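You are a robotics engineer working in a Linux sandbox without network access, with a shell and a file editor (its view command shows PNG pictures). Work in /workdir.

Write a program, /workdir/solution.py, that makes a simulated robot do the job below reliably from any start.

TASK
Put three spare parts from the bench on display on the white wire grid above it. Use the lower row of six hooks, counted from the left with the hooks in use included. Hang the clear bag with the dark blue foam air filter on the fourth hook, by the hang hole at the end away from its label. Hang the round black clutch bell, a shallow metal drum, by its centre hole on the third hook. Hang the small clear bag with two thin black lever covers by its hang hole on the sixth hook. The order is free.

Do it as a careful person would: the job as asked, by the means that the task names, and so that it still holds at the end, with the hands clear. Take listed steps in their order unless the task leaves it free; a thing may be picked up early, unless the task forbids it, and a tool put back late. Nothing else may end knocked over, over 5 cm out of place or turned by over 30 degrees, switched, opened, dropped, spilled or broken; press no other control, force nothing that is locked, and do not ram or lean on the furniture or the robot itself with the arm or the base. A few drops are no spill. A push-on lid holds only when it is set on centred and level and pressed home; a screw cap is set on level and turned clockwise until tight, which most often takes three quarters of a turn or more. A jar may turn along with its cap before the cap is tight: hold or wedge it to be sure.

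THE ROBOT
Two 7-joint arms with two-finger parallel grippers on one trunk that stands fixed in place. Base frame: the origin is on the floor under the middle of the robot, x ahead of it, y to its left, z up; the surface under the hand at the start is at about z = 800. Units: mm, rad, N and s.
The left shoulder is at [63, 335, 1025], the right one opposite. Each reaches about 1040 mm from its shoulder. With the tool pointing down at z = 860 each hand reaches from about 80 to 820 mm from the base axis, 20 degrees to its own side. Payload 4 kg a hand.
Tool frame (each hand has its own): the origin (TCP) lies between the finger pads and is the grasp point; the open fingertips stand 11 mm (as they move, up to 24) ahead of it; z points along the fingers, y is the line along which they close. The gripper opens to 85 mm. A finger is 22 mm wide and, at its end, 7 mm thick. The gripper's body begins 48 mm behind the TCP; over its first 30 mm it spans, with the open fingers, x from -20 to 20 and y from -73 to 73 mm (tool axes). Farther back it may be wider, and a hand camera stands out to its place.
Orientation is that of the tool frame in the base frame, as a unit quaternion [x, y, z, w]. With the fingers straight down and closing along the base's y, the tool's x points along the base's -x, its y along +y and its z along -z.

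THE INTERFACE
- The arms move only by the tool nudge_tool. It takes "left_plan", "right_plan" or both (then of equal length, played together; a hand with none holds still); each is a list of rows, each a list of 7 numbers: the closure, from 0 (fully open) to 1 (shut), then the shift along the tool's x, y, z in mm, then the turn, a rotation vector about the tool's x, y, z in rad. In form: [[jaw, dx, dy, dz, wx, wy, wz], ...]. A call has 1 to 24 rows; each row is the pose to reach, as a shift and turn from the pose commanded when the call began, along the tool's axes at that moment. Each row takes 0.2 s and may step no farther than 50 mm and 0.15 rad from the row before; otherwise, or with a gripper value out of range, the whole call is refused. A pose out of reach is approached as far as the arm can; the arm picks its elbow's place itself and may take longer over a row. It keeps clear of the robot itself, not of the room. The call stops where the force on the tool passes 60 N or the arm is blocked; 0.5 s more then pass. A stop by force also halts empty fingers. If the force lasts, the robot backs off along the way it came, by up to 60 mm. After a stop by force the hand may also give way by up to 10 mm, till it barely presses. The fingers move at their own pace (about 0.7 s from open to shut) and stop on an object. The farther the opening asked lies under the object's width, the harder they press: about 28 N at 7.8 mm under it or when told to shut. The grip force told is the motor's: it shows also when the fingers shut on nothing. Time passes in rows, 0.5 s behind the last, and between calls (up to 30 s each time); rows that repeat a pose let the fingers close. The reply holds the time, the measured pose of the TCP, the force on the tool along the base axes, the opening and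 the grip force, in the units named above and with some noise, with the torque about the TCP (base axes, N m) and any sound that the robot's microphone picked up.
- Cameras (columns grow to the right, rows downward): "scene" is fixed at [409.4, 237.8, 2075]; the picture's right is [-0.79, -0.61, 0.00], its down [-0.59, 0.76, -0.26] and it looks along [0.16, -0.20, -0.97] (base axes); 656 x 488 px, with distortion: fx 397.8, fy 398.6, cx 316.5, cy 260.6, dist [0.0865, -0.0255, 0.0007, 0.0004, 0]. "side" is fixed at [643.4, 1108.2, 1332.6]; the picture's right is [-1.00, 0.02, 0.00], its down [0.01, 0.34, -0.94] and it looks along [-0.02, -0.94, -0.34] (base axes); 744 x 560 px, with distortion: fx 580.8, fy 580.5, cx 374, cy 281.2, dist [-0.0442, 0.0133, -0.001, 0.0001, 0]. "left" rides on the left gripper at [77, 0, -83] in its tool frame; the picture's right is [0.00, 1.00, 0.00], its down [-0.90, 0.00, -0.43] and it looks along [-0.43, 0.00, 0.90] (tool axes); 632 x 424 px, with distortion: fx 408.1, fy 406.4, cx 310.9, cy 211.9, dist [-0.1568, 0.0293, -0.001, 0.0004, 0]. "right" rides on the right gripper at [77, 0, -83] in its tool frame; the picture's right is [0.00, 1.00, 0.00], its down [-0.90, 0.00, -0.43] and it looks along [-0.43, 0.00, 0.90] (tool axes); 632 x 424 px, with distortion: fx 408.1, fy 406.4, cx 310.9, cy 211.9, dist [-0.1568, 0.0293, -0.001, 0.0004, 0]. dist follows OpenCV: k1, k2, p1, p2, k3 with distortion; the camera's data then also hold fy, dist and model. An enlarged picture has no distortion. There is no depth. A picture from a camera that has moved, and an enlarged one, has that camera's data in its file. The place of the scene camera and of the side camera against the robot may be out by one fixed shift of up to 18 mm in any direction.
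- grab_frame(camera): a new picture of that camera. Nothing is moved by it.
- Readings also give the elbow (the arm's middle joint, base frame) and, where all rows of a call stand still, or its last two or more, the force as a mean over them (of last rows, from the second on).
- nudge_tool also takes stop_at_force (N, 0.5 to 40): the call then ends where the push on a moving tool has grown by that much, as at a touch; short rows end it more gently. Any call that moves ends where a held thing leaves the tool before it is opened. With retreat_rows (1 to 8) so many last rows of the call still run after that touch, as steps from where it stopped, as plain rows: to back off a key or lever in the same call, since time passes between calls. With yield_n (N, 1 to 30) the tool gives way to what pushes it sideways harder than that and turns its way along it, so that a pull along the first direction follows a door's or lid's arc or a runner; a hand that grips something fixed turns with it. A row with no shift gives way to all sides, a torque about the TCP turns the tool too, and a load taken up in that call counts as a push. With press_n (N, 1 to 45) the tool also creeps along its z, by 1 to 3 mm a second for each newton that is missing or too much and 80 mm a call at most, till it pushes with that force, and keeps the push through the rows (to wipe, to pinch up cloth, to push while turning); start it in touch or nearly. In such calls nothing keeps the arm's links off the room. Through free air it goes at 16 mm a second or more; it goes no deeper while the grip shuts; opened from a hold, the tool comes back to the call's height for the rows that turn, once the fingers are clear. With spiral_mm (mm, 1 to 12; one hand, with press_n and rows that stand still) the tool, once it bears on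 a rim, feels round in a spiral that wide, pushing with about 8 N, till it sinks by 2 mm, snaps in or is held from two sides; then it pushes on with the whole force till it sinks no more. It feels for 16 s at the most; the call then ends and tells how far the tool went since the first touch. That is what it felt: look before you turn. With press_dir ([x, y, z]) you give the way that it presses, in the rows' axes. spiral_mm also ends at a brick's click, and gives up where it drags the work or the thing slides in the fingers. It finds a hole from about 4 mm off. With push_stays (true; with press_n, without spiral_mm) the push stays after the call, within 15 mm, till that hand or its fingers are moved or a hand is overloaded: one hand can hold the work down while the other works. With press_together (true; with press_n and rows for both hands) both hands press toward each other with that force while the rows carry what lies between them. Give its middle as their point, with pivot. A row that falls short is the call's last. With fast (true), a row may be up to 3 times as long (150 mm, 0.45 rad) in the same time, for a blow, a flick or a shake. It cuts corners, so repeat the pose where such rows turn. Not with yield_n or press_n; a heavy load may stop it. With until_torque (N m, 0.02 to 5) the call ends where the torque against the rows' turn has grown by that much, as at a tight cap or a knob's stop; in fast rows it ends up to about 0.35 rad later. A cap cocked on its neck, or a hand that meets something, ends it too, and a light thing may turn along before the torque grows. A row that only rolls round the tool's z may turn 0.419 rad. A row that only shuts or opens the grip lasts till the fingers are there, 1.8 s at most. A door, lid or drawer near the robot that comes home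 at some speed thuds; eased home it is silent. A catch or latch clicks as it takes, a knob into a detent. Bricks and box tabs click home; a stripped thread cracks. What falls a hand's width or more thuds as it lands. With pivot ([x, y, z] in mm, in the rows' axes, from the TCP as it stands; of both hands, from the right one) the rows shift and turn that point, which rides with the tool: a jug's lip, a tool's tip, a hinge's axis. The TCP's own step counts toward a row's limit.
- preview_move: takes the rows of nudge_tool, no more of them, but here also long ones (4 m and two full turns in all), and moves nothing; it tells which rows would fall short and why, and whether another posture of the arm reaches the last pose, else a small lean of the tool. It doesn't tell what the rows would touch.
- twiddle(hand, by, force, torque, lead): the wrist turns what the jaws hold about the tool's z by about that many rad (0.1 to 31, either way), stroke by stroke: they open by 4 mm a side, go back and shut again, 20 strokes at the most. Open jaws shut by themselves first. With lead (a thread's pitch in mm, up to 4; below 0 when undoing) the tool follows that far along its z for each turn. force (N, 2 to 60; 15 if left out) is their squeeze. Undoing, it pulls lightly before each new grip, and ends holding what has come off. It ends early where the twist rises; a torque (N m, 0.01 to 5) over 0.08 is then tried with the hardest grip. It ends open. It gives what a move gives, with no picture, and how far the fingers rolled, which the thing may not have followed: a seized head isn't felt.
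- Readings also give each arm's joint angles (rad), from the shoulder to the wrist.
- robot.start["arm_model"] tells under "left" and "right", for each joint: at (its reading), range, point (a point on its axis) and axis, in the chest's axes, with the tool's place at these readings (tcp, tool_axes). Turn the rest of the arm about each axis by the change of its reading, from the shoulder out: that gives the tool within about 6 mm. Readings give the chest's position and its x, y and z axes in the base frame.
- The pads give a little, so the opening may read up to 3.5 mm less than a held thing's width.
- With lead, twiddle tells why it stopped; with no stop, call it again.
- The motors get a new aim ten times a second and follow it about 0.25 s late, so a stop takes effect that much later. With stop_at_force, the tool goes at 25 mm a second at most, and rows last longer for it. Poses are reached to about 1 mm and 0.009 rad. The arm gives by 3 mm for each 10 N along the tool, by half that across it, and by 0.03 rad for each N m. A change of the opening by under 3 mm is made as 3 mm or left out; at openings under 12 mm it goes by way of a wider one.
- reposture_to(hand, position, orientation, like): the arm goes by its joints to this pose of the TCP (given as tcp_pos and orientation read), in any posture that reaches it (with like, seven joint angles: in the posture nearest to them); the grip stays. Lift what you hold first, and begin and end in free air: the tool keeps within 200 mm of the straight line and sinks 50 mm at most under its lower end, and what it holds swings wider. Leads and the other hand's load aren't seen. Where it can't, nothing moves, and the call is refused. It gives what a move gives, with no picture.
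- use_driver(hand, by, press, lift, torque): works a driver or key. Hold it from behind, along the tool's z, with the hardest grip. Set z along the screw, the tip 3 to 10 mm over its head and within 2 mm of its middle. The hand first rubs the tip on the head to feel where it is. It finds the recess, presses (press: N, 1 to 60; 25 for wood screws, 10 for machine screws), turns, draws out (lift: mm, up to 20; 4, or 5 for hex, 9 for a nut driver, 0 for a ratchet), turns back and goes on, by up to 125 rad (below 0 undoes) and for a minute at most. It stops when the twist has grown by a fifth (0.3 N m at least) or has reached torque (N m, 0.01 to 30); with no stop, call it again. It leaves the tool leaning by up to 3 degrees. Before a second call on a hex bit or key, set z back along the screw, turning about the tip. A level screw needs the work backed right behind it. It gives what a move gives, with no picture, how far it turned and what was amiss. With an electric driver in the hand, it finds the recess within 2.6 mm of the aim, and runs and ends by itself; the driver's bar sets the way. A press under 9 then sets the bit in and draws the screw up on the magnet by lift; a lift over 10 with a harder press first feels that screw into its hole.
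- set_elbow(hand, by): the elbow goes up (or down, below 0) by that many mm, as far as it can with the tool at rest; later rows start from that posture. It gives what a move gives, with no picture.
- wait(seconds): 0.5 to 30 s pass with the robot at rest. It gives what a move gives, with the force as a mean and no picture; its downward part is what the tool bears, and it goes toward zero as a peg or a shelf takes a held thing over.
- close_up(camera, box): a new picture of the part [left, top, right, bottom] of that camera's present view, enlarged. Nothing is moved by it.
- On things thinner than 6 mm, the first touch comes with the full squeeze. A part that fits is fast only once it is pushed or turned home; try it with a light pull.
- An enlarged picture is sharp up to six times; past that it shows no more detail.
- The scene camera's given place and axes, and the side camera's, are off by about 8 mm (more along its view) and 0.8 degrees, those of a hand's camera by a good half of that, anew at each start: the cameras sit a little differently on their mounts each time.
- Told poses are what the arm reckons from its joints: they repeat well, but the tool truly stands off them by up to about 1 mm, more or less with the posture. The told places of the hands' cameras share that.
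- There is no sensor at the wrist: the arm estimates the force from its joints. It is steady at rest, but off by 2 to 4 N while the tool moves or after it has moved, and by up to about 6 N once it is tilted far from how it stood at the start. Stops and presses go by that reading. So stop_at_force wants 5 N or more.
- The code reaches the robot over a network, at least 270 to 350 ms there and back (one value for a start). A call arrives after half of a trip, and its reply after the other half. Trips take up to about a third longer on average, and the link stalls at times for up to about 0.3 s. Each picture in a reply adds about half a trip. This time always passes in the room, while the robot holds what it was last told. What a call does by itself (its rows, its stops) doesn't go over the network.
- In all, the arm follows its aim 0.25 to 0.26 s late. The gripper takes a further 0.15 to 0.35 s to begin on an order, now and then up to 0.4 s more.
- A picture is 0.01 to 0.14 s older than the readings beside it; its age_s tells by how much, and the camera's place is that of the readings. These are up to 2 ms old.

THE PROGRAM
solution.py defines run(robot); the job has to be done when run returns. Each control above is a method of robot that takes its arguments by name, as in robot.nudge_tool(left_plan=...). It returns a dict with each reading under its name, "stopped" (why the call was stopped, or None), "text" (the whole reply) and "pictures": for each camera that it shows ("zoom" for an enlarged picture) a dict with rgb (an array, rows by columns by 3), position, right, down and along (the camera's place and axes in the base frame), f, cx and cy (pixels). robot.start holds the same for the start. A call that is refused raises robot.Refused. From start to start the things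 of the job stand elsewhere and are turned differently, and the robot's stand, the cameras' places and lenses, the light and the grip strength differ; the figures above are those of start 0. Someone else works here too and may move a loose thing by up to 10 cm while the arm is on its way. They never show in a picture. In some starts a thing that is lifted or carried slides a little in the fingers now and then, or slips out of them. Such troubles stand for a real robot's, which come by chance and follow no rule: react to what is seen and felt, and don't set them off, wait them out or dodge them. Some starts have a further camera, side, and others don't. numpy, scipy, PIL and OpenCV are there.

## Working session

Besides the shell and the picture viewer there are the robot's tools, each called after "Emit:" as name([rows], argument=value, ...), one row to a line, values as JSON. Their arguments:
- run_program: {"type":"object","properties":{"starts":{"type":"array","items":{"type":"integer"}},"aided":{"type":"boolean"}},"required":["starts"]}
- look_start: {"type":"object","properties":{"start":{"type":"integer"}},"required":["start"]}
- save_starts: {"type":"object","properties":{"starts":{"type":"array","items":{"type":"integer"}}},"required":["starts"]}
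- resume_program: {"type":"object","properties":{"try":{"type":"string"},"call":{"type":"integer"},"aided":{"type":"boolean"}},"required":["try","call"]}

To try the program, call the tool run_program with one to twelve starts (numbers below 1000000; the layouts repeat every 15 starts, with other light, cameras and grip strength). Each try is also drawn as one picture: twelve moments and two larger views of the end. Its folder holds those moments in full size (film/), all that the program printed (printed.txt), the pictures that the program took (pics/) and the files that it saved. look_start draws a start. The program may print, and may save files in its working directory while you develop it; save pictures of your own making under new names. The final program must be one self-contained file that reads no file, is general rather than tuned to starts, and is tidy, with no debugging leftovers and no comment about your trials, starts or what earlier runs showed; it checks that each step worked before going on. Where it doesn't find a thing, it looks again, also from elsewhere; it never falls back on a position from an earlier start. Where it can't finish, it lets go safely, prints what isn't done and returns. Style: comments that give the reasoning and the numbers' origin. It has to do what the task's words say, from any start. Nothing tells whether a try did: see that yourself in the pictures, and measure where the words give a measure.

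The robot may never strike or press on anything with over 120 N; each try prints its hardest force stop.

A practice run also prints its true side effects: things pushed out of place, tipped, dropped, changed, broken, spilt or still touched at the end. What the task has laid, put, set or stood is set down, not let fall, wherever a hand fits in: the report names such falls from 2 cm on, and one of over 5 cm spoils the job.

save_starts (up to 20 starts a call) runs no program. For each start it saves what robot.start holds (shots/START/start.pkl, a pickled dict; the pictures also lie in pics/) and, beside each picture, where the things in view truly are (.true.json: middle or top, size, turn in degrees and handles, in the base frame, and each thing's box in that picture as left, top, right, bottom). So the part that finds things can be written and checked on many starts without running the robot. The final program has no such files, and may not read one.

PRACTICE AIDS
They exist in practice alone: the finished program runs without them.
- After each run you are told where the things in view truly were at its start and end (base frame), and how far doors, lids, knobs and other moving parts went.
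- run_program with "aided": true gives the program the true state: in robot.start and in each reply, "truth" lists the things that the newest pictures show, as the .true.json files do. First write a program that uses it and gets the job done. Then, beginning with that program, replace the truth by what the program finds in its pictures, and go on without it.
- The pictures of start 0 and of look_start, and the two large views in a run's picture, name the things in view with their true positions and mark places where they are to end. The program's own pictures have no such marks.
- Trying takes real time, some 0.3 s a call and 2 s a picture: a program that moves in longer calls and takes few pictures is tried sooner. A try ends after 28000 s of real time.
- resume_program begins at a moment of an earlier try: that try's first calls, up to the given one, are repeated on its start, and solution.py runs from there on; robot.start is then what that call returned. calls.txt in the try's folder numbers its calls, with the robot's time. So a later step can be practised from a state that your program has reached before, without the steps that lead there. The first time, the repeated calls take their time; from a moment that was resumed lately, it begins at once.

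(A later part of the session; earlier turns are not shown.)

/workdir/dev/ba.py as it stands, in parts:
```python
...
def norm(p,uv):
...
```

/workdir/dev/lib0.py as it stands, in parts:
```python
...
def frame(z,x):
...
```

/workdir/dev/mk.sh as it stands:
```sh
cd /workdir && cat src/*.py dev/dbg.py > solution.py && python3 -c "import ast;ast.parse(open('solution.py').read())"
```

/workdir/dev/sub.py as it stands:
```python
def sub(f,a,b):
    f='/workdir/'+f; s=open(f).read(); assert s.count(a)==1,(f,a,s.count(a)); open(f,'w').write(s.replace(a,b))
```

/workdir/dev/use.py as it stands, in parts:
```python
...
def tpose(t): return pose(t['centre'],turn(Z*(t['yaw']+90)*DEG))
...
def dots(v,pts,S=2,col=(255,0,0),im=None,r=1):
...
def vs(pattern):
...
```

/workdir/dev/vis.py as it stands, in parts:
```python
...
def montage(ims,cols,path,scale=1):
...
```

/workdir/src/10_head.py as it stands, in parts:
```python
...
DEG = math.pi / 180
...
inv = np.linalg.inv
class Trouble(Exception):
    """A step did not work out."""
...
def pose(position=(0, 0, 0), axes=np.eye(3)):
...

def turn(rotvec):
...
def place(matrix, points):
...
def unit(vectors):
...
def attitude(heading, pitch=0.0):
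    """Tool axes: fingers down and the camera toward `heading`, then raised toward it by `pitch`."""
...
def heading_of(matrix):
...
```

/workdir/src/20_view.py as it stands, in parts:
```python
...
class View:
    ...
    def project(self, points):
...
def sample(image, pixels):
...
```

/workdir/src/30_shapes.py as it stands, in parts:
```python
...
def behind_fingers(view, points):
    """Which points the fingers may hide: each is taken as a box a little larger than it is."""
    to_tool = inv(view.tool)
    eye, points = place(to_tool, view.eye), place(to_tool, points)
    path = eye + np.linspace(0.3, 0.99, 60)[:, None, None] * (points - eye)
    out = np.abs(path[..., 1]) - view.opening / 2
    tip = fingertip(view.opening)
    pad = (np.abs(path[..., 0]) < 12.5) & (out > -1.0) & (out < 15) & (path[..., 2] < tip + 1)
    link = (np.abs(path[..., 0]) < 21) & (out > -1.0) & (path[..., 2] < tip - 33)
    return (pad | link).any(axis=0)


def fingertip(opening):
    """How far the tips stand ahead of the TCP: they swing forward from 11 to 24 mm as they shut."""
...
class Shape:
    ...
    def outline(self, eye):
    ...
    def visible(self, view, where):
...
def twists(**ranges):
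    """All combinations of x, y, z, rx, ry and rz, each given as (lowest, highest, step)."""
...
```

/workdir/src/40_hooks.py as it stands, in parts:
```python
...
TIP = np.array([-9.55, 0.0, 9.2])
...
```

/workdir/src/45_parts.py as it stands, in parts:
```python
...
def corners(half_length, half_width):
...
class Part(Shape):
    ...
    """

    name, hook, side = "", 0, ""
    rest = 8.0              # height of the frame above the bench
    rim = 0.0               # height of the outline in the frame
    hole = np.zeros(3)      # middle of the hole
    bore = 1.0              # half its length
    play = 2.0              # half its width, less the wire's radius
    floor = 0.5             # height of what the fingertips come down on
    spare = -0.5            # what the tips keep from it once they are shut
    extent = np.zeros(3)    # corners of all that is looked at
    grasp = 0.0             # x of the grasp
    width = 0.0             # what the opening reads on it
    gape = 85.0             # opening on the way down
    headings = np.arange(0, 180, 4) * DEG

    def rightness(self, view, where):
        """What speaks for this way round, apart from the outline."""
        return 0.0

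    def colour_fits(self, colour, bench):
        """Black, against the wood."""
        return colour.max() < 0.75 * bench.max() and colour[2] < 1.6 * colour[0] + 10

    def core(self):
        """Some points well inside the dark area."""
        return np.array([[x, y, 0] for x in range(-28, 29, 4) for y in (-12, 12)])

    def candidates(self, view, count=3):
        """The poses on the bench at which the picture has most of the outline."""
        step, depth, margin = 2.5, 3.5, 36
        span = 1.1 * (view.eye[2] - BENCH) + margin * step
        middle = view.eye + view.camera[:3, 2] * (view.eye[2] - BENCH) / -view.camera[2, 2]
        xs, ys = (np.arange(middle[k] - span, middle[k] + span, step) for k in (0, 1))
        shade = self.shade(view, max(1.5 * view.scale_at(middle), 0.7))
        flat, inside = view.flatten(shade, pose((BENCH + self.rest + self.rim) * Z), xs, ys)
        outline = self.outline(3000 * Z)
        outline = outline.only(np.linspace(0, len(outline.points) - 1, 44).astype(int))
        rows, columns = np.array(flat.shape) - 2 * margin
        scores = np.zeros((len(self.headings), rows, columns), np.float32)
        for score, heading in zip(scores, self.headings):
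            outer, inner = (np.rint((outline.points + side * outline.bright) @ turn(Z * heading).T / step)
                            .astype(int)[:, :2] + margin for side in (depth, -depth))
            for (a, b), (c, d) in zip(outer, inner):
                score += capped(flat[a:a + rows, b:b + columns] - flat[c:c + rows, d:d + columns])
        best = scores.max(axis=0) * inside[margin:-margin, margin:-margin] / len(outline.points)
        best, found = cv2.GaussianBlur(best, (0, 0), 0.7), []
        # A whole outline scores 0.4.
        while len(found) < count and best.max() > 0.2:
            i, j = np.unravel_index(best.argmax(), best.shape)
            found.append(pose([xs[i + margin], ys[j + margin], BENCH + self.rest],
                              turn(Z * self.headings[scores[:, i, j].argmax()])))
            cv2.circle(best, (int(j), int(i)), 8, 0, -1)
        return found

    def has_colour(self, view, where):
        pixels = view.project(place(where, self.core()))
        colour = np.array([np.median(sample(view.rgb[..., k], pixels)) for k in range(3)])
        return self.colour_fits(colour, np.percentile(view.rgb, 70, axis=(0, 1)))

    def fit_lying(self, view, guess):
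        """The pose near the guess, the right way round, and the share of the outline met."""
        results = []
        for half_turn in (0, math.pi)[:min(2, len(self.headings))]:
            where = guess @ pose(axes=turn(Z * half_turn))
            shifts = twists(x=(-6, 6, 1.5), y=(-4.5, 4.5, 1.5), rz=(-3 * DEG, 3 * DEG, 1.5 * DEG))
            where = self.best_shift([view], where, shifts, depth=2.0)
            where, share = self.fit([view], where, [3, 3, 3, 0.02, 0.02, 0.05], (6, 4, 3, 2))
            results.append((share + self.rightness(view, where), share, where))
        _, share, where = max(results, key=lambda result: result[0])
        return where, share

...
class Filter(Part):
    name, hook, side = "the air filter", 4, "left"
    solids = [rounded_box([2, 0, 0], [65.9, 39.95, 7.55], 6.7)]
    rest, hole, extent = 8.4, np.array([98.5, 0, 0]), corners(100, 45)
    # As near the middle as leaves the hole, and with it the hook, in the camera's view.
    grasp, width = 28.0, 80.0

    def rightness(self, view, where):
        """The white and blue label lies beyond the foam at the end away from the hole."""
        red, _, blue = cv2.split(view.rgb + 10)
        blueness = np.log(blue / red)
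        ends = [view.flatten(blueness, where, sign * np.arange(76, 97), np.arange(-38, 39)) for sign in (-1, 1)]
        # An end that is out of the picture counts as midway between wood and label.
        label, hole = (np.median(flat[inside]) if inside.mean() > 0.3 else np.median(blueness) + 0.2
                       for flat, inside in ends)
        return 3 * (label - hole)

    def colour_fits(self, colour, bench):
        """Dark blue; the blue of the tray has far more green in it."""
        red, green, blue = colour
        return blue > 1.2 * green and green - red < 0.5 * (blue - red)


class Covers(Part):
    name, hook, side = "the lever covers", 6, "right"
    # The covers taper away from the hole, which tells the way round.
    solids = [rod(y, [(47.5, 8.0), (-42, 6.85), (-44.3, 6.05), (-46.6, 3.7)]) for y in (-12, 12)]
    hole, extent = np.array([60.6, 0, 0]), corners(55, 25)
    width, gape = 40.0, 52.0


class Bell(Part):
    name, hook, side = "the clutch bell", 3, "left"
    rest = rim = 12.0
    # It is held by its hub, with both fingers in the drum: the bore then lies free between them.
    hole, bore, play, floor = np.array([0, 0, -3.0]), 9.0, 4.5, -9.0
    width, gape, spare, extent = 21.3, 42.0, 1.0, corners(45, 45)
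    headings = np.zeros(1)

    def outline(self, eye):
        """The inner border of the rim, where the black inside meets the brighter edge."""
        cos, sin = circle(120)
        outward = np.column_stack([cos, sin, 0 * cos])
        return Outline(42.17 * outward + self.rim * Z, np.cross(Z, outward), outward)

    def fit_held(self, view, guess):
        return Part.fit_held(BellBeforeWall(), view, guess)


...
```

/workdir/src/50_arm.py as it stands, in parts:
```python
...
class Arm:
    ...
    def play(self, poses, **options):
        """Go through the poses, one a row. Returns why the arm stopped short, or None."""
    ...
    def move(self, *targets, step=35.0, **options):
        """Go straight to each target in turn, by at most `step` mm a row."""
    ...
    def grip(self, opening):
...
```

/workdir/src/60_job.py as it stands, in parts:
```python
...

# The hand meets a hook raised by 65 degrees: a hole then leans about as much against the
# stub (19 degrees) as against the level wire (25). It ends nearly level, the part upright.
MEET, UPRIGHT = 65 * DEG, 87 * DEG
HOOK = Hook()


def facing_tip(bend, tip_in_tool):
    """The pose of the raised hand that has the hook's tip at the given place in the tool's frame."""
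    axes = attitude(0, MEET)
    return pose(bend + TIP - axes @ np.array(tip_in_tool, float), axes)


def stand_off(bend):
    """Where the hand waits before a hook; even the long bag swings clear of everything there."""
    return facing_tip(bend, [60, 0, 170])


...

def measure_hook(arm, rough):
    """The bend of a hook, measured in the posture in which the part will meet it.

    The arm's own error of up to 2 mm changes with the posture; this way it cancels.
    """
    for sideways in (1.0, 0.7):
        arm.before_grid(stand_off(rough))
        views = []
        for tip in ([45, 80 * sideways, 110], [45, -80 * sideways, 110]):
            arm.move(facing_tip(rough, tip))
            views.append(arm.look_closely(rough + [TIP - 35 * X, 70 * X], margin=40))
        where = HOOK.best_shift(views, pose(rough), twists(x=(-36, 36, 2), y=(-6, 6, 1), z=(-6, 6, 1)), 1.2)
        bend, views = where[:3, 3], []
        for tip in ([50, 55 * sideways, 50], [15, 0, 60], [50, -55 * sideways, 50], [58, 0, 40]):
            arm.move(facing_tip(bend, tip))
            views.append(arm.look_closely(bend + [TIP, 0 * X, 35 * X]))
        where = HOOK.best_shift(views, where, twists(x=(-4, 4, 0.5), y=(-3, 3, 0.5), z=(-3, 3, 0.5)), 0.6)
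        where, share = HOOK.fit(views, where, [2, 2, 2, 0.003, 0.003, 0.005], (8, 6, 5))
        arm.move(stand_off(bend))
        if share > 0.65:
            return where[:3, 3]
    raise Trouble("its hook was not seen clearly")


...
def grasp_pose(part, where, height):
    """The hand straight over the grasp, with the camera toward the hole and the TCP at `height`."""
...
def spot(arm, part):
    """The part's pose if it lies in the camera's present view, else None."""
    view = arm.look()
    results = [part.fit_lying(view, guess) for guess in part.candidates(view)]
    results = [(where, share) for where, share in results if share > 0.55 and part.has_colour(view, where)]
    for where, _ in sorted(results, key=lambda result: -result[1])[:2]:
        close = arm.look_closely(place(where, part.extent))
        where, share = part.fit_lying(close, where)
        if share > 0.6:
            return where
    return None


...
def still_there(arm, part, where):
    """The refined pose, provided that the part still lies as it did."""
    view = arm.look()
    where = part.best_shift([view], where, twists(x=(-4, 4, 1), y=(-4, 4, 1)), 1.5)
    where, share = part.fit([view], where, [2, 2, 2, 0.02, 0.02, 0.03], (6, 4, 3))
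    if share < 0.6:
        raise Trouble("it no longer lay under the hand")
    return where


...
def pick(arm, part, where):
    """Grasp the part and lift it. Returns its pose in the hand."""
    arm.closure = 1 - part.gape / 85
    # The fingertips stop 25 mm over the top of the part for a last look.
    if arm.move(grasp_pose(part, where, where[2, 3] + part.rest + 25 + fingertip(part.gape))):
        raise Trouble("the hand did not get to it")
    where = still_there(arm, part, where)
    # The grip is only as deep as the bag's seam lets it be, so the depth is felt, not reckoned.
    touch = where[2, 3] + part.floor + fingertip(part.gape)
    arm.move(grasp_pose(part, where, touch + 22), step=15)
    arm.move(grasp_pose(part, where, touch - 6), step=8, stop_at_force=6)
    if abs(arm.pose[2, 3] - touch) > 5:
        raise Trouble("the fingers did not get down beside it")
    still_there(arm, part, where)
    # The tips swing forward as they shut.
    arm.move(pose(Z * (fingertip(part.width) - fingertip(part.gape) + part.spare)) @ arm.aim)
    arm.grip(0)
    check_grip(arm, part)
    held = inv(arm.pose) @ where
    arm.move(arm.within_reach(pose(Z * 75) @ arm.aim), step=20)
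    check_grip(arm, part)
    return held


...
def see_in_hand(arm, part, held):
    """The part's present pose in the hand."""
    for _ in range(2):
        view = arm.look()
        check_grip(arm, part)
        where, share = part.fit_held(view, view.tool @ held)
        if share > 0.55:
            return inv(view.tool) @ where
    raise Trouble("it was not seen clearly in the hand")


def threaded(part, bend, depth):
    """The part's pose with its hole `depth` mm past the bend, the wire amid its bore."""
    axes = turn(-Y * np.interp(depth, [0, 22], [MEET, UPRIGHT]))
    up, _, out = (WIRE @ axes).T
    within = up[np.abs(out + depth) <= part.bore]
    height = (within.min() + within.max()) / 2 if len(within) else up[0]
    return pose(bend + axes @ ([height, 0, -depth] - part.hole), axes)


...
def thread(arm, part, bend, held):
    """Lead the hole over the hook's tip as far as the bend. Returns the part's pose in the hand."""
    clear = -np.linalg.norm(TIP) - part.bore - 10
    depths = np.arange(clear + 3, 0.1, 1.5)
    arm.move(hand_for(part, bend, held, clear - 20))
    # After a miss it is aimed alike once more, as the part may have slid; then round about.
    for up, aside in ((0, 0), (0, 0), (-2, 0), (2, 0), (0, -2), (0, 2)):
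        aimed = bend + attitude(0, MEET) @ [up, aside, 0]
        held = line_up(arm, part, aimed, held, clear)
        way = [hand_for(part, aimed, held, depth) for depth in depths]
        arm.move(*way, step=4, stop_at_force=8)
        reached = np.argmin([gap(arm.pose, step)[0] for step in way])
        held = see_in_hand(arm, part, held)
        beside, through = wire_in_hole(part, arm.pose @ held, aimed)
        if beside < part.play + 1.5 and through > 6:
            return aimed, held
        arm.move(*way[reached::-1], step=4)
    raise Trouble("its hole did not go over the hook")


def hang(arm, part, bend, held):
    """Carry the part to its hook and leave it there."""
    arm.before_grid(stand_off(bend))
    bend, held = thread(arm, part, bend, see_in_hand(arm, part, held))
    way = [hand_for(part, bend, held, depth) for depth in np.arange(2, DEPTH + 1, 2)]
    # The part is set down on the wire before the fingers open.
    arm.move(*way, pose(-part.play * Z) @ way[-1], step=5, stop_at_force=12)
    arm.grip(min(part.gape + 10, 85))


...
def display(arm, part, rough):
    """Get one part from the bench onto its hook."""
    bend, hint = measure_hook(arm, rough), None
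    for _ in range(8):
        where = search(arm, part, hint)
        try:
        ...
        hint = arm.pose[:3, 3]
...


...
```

View /tmp/m.png

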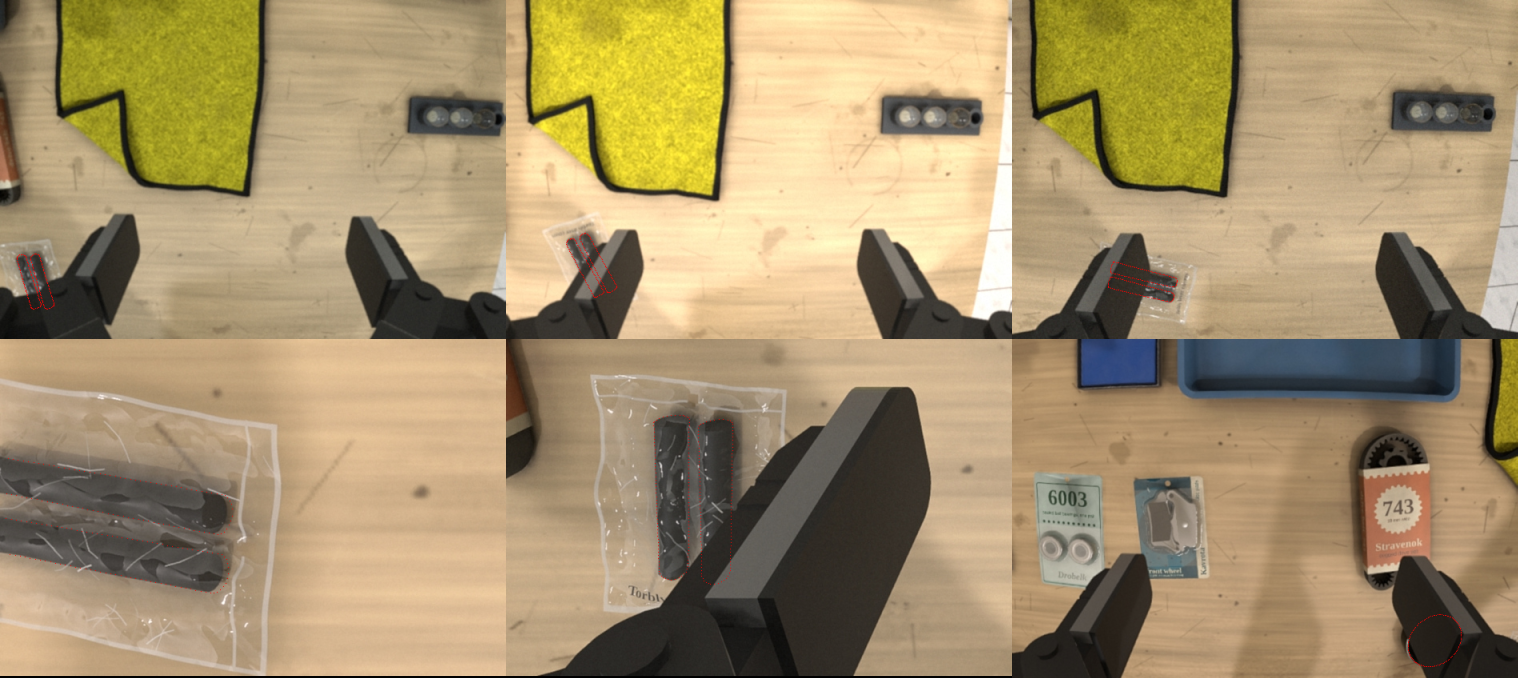

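```bash
cd /workdir && python3 - <<'E'
exec(open('dev/sub.py').read())
f='src/30_shapes.py'
sub(f,'''    path = eye + np.linspace(0.3, 0.99, 60)[:, None, None] * (points - eye)
''','''    # The fingers lie within 150 mm of the camera.
    rays = unit(points - eye) * np.minimum(np.linalg.norm(points - eye, axis=1), 150)[:, None]
    path = eye + np.linspace(0.3, 0.99, 60)[:, None, None] * rays
''')
f='src/45_parts.py'
sub(f,'''    floor = 0.5             # height of what the fingertips come down on
''','''    floor = 1.2             # height of what the fingertips come down on
''')
sub(f,'''    gape = 85.0             # opening on the way down
''','''    gape = 85.0             # opening on the way down
    # The pitch at which it meets its hook. A bag's grip is only 7 mm deep, and the nearer upright
    # it is, the less of that a slide uses up. At 80 degrees the stub still has 1 mm of play.
    meet = 80 * DEG
    sure = 0.68             # match from close by: over 0.78 in place, under 0.66 out of place
''')
sub(f,'''    width, gape, spare, extent = 21.3, 42.0, 1.0, corners(45, 45)
''','''    # The hub sits 4 mm off the pads' middle, on the side that will be up, which leaves room to slide.
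    grasp, width, gape, spare, extent = -4.0, 21.3, 42.0, 1.0, corners(45, 45)
    # The long bore must lean about halfway between the stub (44 degrees) and the level wire.
    meet, sure = 65 * DEG, 0.45
''')
sub(f,'''    def has_colour(self, view, where):''','''    def in_view(self, view, where):
        """Whether most of the outline is in the picture and clear of the fingers."""
        whole = self.outline(place(inv(where), view.eye))
        return len(self.visible(view, where).points) > 0.7 * len(whole.points)

    def has_colour(self, view, where):''')
f='src/60_job.py'
sub(f,'''# The hand meets a hook raised by 65 degrees: a hole then leans about as much against the
# stub (19 degrees) as against the level wire (25). It ends nearly level, the part upright.
MEET, UPRIGHT = 65 * DEG, 87 * DEG
''','''# The hand's pitch for carrying and for letting go: nearly level, so that the part is upright.
UPRIGHT = 87 * DEG
''')
sub(f,'''def facing_tip(bend, tip_in_tool):
    """The pose of the raised hand that has the hook's tip at the given place in the tool's frame."""
    axes = attitude(0, MEET)
''','''def facing_tip(bend, pitch, tip_in_tool):
    """The pose of the raised hand that has the hook's tip at the given place in the tool's frame."""
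    axes = attitude(0, pitch)
''')
sub(f,'''    return facing_tip(bend, [60, 0, 170])
''','''    return pose(bend + TIP + [-170, 0, 15], attitude(0, UPRIGHT))
''')
sub(f,'def measure_hook(arm, rough):','def measure_hook(arm, part, rough):')
sub(f,'arm.move(facing_tip(rough, tip))','arm.move(facing_tip(rough, part.meet, tip))')
sub(f,'''            arm.move(facing_tip(bend, tip))
            views''','''            arm.move(facing_tip(bend, part.meet, tip))
            views''')
sub(f,'''        arm.move(facing_tip(bend, tip))
        arm.grip(85)''','''        arm.move(facing_tip(bend, 70 * DEG, tip))
        arm.grip(85)''')
sub(f,'        if share > 0.65:','        if share > 0.47:')
sub(f,'''    results = [(where, share) for where, share in results if share > 0.55 and part.has_colour(view, where)]
''','''    results = [(where, share) for where, share in results
               if share > 0.45 and part.in_view(view, where) and part.has_colour(view, where)]
''')
sub(f,'''        if share > 0.6:
            return where
    return None''','''        if share > 0.55:
            return where
    return None''')
sub(f,'''    if share < 0.6:
''','''    if share < part.sure:
''')
sub(f,'''    arm.move(grasp_pose(part, where, touch - 6), step=8, stop_at_force=6)
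    if abs(arm.pose[2, 3] - touch) > 5:
        raise Trouble("the fingers did not get down beside it")
    still_there(arm, part, where)
''','''    touched = arm.move(grasp_pose(part, where, touch - 14), step=8, stop_at_force=6)
    if not touched or arm.pose[2, 3] > touch + 6:
        raise Trouble("the fingers did not get down beside it")
    where = still_there(arm, part, where)
''')
sub(f,'''    held = inv(arm.pose) @ where
''','''    # The pads centre the part and set it square.
    along = place(inv(arm.pose), where[:3, 3])[0]
    held = pose([along, 0, fingertip(part.width) + part.floor + max(part.spare, 0)], attitude(0))
''')
sub(f,'''        if share > 0.55:
            return inv(view.tool) @ where''','''        if share > part.sure:
            return inv(view.tool) @ where''')
sub(f,'[MEET, UPRIGHT]','[part.meet, UPRIGHT]')
sub(f,'attitude(0, MEET) @ [up','attitude(0, part.meet) @ [up')
sub(f,'''    arm.grip(min(part.gape + 10, 85))
''','''    # Opened wider, the fingers would catch the inside of the bell as they leave.
    arm.grip(part.width + 14)
''')
sub(f,'''measure_hook(arm, rough), None
    for _ in range(8):''','''measure_hook(arm, part, rough), None
    for _ in range(12):''')
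E
cat > /tmp/a.py <<'E'
exec(open('/workdir/dev/use.py').read())
# false candidates in search pictures: every wide picture against every part
import collections
best=collections.defaultdict(list)
V=[v for v in vs('01[23]*/v*_spot') if 'dist' in v.picture][::2]
for v in V:
  for p,key in((Filter(),'air'),(Covers(),'lever'),(Bell(),'clutch')):
    t=[x for x in v.read['truth'] if x['name'].startswith(key)]
    for g in p.candidates(v):
        w,s=p.fit_lying(v,g)
        if not(p.in_view(v,w) and p.has_colour(v,w)): continue
        e=np.linalg.norm(w[:2,3]-t[0]['centre'][:2]) if t else 999
        best[key,'true' if e<8 else 'near' if e<60 else 'false'].append((round(s,2),v.file[4:17],w[:2,3].round().tolist()))
for k in sorted(best): r=sorted(best[k],reverse=k[1]!='true'); print(k,len(r),r[:3])
E
time python3 /tmp/a.py; sh dev/mk.sh
```

```text
('air', 'false') 3 [(np.float64(0.89), 'start8/v033_B', [762.0, 583.0]), (np.float64(0.73), 'start1/v017_F', [743.0, 521.0]), (np.float64(0.7), 'start1/v038_B', [743.0, 521.0])]
('air', 'near') 18 [(np.float64(0.6), 'start0/v029_F', [532.0, 340.0]), (np.float64(0.59), 'start0/v024_F', [576.0, 312.0]), (np.float64(0.58), 'start7/v017_F', [518.0, 311.0])]
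('air', 'true') 22 [(np.float64(0.72), 'start9/v017_F', [527.0, 258.0]), (np.float64(0.74), 'start10/v017_', [521.0, 260.0]), (np.float64(0.74), 'start10/v022_', [588.0, 274.0])]
('clutch', 'false') 14 [(np.float64(0.52), 'start1/v038_B', [612.0, 183.0]), (np.float64(0.37), 'start0/v029_F', [586.0, 339.0]), (np.float64(0.33), 'start9/v017_F', [502.0, 258.0])]
('clutch', 'near') 2 [(np.float64(0.45), 'start11/v019_', [335.0, 319.0]), (np.float64(0.39), 'start5/v019_F', [450.0, 425.0])]
('clutch', 'true') 19 [(np.float64(0.89), 'start14/v022_', [307.0, 345.0]), (np.float64(1.0), 'start0/v048_B', [330.0, 458.0]), (np.float64(1.0), 'start0/v054_B', [330.0, 458.0])]
('lever', 'false') 47 [(np.float64(0.55), 'start7/v017_F', [627.0, 178.0]), (np.float64(0.52), 'start9/v017_F', [622.0, 123.0]), (np.float64(0.51), 'start0/v017_F', [641.0, 178.0])]
('lever', 'near') 13 [(np.float64(0.59), 'start11/v035_', [346.0, 106.0]), (np.float64(0.55), 'start3/v082_C', [635.0, -338.0]), (np.float64(0.53), 'start11/v040_', [346.0, 106.0])]
('lever', 'true') 25 [(np.float64(0.66), 'start9/v036_B', [316.0, -178.0]), (np.float64(0.71), 'start3/v051_C', [383.0, 54.0]), (np.float64(0.76), 'start8/v049_C', [432.0, 43.0])]
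real	1m0.342s
user	0m58.582s
sys	0m1.596s
```

```bash
cd /workdir && python3 - <<'E'
exec(open('/workdir/dev/use.py').read())
ims=[]
for pat,p in(('013_start8/v033*',Filter()),('012_start1/v017*',Filter()),('013_start7/v017*',Covers())):
    v=vs(pat)[0]; im=None
    for g in p.candidates(v):
        w,s=p.fit_lying(v,g); o=p.visible(v,w)
        print(v.file,round(s,2),w[:3,3],round(heading_of(w)/DEG),p.rightness(v,w),p.has_colour(v,w))
        im=dots(v,v.project(place(w,o.points)),S=1,r=0,im=im)
    ims.append(im)
montage(ims,3,'/tmp/m.png',0.85)
E
```

```text
013_start8/v033_Bell_spot.pkl 0.89 [762.31 582.55 793.43] 90 2.1408787 True
013_start8/v033_Bell_spot.pkl 0.41 [607.5    1.51 804.15] 14 3.1372128 False
012_start1/v017_Filter_spot.pkl 0.86 [500.96 308.62 808.76] 0 0.9162196 True
012_start1/v017_Filter_spot.pkl 0.73 [742.83 520.61 788.85] 91 3.0259533 True
012_start1/v017_Filter_spot.pkl 0.5 [476.18 308.68 807.08] -180 1.9151597 True
013_start7/v017_Filter_spot.pkl 0.55 [627.12 177.99 807.89] -83 0.0 True
013_start7/v017_Filter_spot.pkl 0.44 [652.   -35.07 808.74] -68 0.0 True
```

View /tmp/m.png

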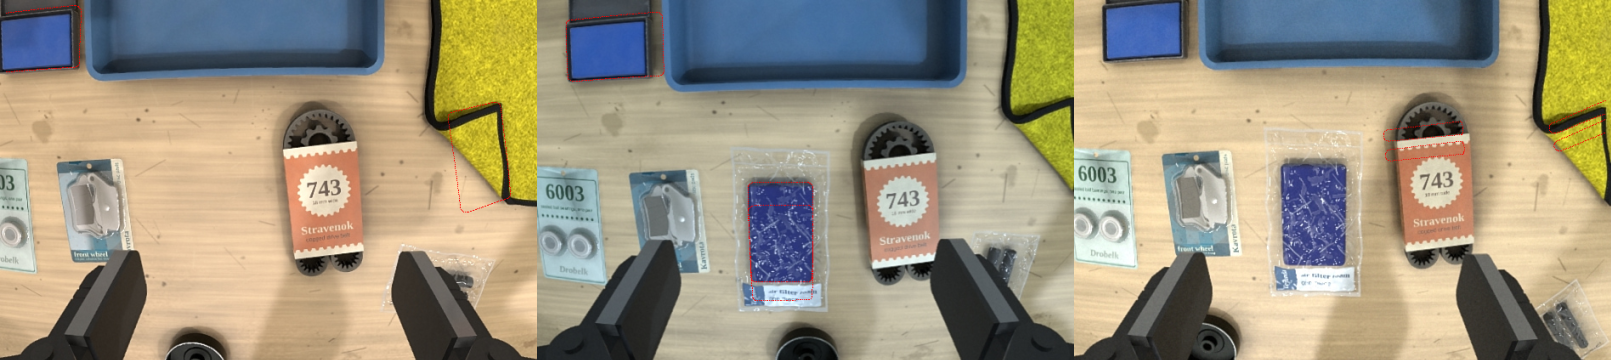

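```bash
cd /workdir && cat > /tmp/a.py <<'E'
exec(open('/workdir/dev/use.py').read())
import collections
R=collections.defaultdict(list)
def patches(v,w,cs,r):
    g=np.stack(np.meshgrid(*[np.linspace(-r,r,5)]*2,[0]),-1).reshape(-1,3)
    px=v.project(place(w,np.array(cs,float)[:,None]+g))
    return np.stack([np.median(sample(v.rgb[...,k],px),axis=1) for k in range(3)],-1)/np.percentile(v.rgb,70,axis=(0,1))
for v in [v for v in vs('01[023]*/v*_spot') if 'dist' in v.picture]:
  for t in v.read['truth']:
    k=t['name'].split()[0]
    if k not in('air','lever','clutch','ink') or t['centre'][2]>830: continue
    w=tpose(t)
    if k=='ink': w=pose(np.array(t['centre'])+[-45,0,0],turn(Z*90*DEG))
    p={'air':Filter,'lever':Covers,'clutch':Bell,'ink':Covers}[k]()
    if len(p.visible(v,w).points)<0.97*len(p.outline(place(inv(w),v.eye)).points): continue
    cs,r={'air':([(x,y,7) for x in(-45,0,45) for y in(-20,20)],10),'lever':([(x,y,0) for x in(-28,0,28) for y in(-12,12)],3),'clutch':([(x,y,0) for x in(-22,0,22) for y in(-18,18)],3),'ink':([(x,y,7) for x in(-25,0,25) for y in(-10,10)],6)}[k]
    R[k]+=list(patches(v,w,cs,r))
for k,a in R.items():
    a=np.array(a); f=np.c_[a,a[:,1]/a[:,0],a[:,2]/a[:,1]]
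    print(k,len(a),'r g b g/r b/g'); print(np.percentile(f,[0,2,50,98,100],axis=0))
E
python3 /tmp/a.py
```

```text
clutch 312 r g b g/r b/g
[[0.02 0.03 0.02 1.12 0.74]
 [0.06 0.08 0.07 1.13 0.88]
 [0.19 0.22 0.25 1.18 1.13]
 [0.29 0.34 0.4  1.26 1.2 ]
 [0.3  0.36 0.42 1.29 1.22]]
air 276 r g b g/r b/g
[[0.22 0.27 0.61 1.12 1.69]
 [0.23 0.28 0.62 1.17 1.74]
 [0.29 0.35 0.78 1.21 2.17]
 [0.38 0.45 0.88 1.28 2.58]
 [0.4  0.47 0.91 1.3  2.7 ]]
lever 312 r g b g/r b/g
[[0.26 0.3  0.35 0.97 1.14]
 [0.29 0.32 0.38 1.03 1.17]
 [0.38 0.43 0.52 1.13 1.22]
 [0.49 0.56 0.68 1.16 1.26]
 [0.58 0.66 0.8  1.17 1.27]]
ink 96 r g b g/r b/g
[[0.23 0.43 0.99 1.65 2.1 ]
 [0.24 0.45 1.05 1.67 2.12]
 [0.28 0.5  1.11 1.77 2.21]
 [0.32 0.53 1.15 1.88 2.34]
 [0.32 0.53 1.15 1.89 2.36]]
```

```bash
cd /workdir && python3 - <<'E'
exec(open('dev/sub.py').read())
f='src/45_parts.py'
s=open(f).read()
a=s.index('    def colour_fits(self, colour, bench):\n        """Black'); b=s.index('    def candidates(')
s=s[:a]+'''    def colour_fits(self, red, green, blue):
        """Black. Each colour is given as a share of the bench's, which takes out the light's cast."""
        return (red < 0.65) & (green > 0.85 * red) & (green < 1.45 * red)

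'''+s[b:]
a=s.index('    def has_colour('); b=s.index('    def fit_lying(')
s=s[:a]+'''    def has_colour(self, view, where):
        """Whether six patches of it have the right colour, save one that may glint."""
        patch = twists(x=(-3, 3, 1.5), y=(-3, 3, 1.5))[:, :3]
        centres = np.array([[[x * self.core[0], y * self.core[1], 0]] for x in (-1, 0, 1) for y in (-1, 1)])
        pixels = view.project(place(where, centres + patch))
        colours = [np.median(sample(channel, pixels), axis=1) / np.percentile(channel, 70)
                   for channel in cv2.split(view.rgb + 3)]
        return self.colour_fits(*colours).sum() >= 5

'''+s[b:]
a=s.index('    def colour_fits(self, colour, bench):\n        """Dark blue'); b=s.index('class Covers')
s=s[:a]+'''    def colour_fits(self, red, green, blue):
        """Dark blue: green is up to 1.3 times red in the foam, and over 1.6 in the ink pad and the tray."""
        return (blue > 1.45 * green) & (green < 1.47 * red)


'''+s[b:]
open(f,'w').write(s)
sub(f,'''    grasp = 0.0  ''','''    core = (0.0, 0.0)       # x and y of a corner well inside the dark area
    grasp = 0.0  ''')
sub(f,'''    rest, hole, extent = 8.4, np.array([98.5, 0, 0]), corners(100, 45)
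''','''    rest, hole, extent, core = 8.4, np.array([98.5, 0, 0]), corners(100, 45), (45, 20)
''')
sub(f,'''    hole, extent = np.array([60.6, 0, 0]), corners(55, 25)
''','''    hole, extent, core = np.array([60.6, 0, 0]), corners(55, 25), (28, 12)
''')
sub(f,'''    rest = rim = 12.0
''','''    rest, rim, extent, core = 12.0, 12.0, corners(45, 45), (22, 18)
''')
sub(f,'''grasp, width, gape, spare, extent = -4.0, 21.3, 42.0, 1.0, corners(45, 45)''','''grasp, width, gape, spare = -4.0, 21.3, 42.0, 1.0''')
f='src/60_job.py'
sub(f,'if share > 0.45 and part.in_view','if share > 0.5 and part.in_view')
sub(f,'''        if share > 0.55:
            return where
    return None''','''        if share > 0.6:
            return where
    return None''')
E
cat > dev/evalspot.py <<'E'
exec(open('/workdir/dev/use.py').read())
import collections
best=collections.defaultdict(list)
V=[v for v in vs(sys.argv[1]+'/v*_spot') if 'dist' in v.picture][::int(sys.argv[2])]
for v in V:
  for p,key in((Filter(),'air'),(Covers(),'lever'),(Bell(),'clutch')):
    t=[x for x in v.read['truth'] if x['name'].startswith(key)]
    for g in p.candidates(v):
        w,s=p.fit_lying(v,g)
        if not p.in_view(v,w): continue
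        e=np.linalg.norm(w[:2,3]-t[0]['centre'][:2]) if t else 999
        best[key,'true' if e<8 else 'near' if e<60 else 'false',bool(p.has_colour(v,w))].append((round(float(s),2),v.file[4:17],w[:2,3].round().tolist()))
for k in sorted(best): r=sorted(best[k],reverse=k[1]!='true'); print(k,len(r),r[:3])
E
python3 dev/evalspot.py '01[23]*' 1; sh dev/mk.sh
```

```text
('air', 'false', False) 81 [(0.89, 'start8/v033_B', [762.0, 583.0]), (0.84, 'start6/v017_F', [632.0, 401.0]), (0.83, 'start3/v017_F', [588.0, 401.0])]
('air', 'near', False) 25 [(0.56, 'start9/v017_F', [502.0, 258.0]), (0.56, 'start10/v017_', [497.0, 260.0]), (0.55, 'start7/v022_F', [439.0, 312.0])]
('air', 'near', True) 13 [(0.62, 'start2/v017_F', [609.0, 360.0]), (0.61, 'start3/v017_F', [641.0, 270.0]), (0.6, 'start0/v029_F', [532.0, 340.0])]
('air', 'true', True) 44 [(0.72, 'start9/v017_F', [527.0, 258.0]), (0.74, 'start10/v017_', [521.0, 260.0]), (0.74, 'start10/v022_', [588.0, 274.0])]
('clutch', 'false', False) 2 [(0.52, 'start1/v038_B', [612.0, 183.0]), (0.33, 'start10/v024_', [627.0, 133.0])]
('clutch', 'false', True) 77 [(0.45, 'start0/v031_F', [523.0, 343.0]), (0.45, 'start0/v019_F', [523.0, 312.0]), (0.43, 'start9/v019_F', [504.0, 261.0])]
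('clutch', 'near', True) 7 [(0.48, 'start14/v024_', [321.0, 344.0]), (0.45, 'start14/v019_', [324.0, 342.0]), (0.45, 'start11/v019_', [335.0, 319.0])]
('clutch', 'true', True) 43 [(0.89, 'start14/v022_', [307.0, 345.0]), (0.94, 'start12/v017_', [377.0, 152.0]), (0.95, 'start12/v034_', [378.0, 152.0])]
('lever', 'false', False) 86 [(0.55, 'start7/v017_F', [627.0, 178.0]), (0.55, 'start12/v017_', [628.0, 228.0]), (0.54, 'start12/v034_', [628.0, 227.0])]
('lever', 'false', True) 3 [(0.49, 'start3/v082_C', [645.0, -554.0]), (0.39, 'start2/v041_B', [243.0, 403.0]), (0.38, 'start2/v035_B', [242.0, 403.0])]
('lever', 'near', False) 1 [(0.35, 'start3/v075_C', [591.0, -253.0])]
('lever', 'near', True) 26 [(0.59, 'start11/v035_', [346.0, 106.0]), (0.55, 'start3/v082_C', [635.0, -338.0]), (0.54, 'start2/v039_B', [369.0, 167.0])]
('lever', 'true', True) 57 [(0.64, 'start2/v057_C', [371.0, 180.0]), (0.66, 'start9/v036_B', [316.0, -178.0]), (0.71, 'start3/v051_C', [383.0, 54.0])]
```

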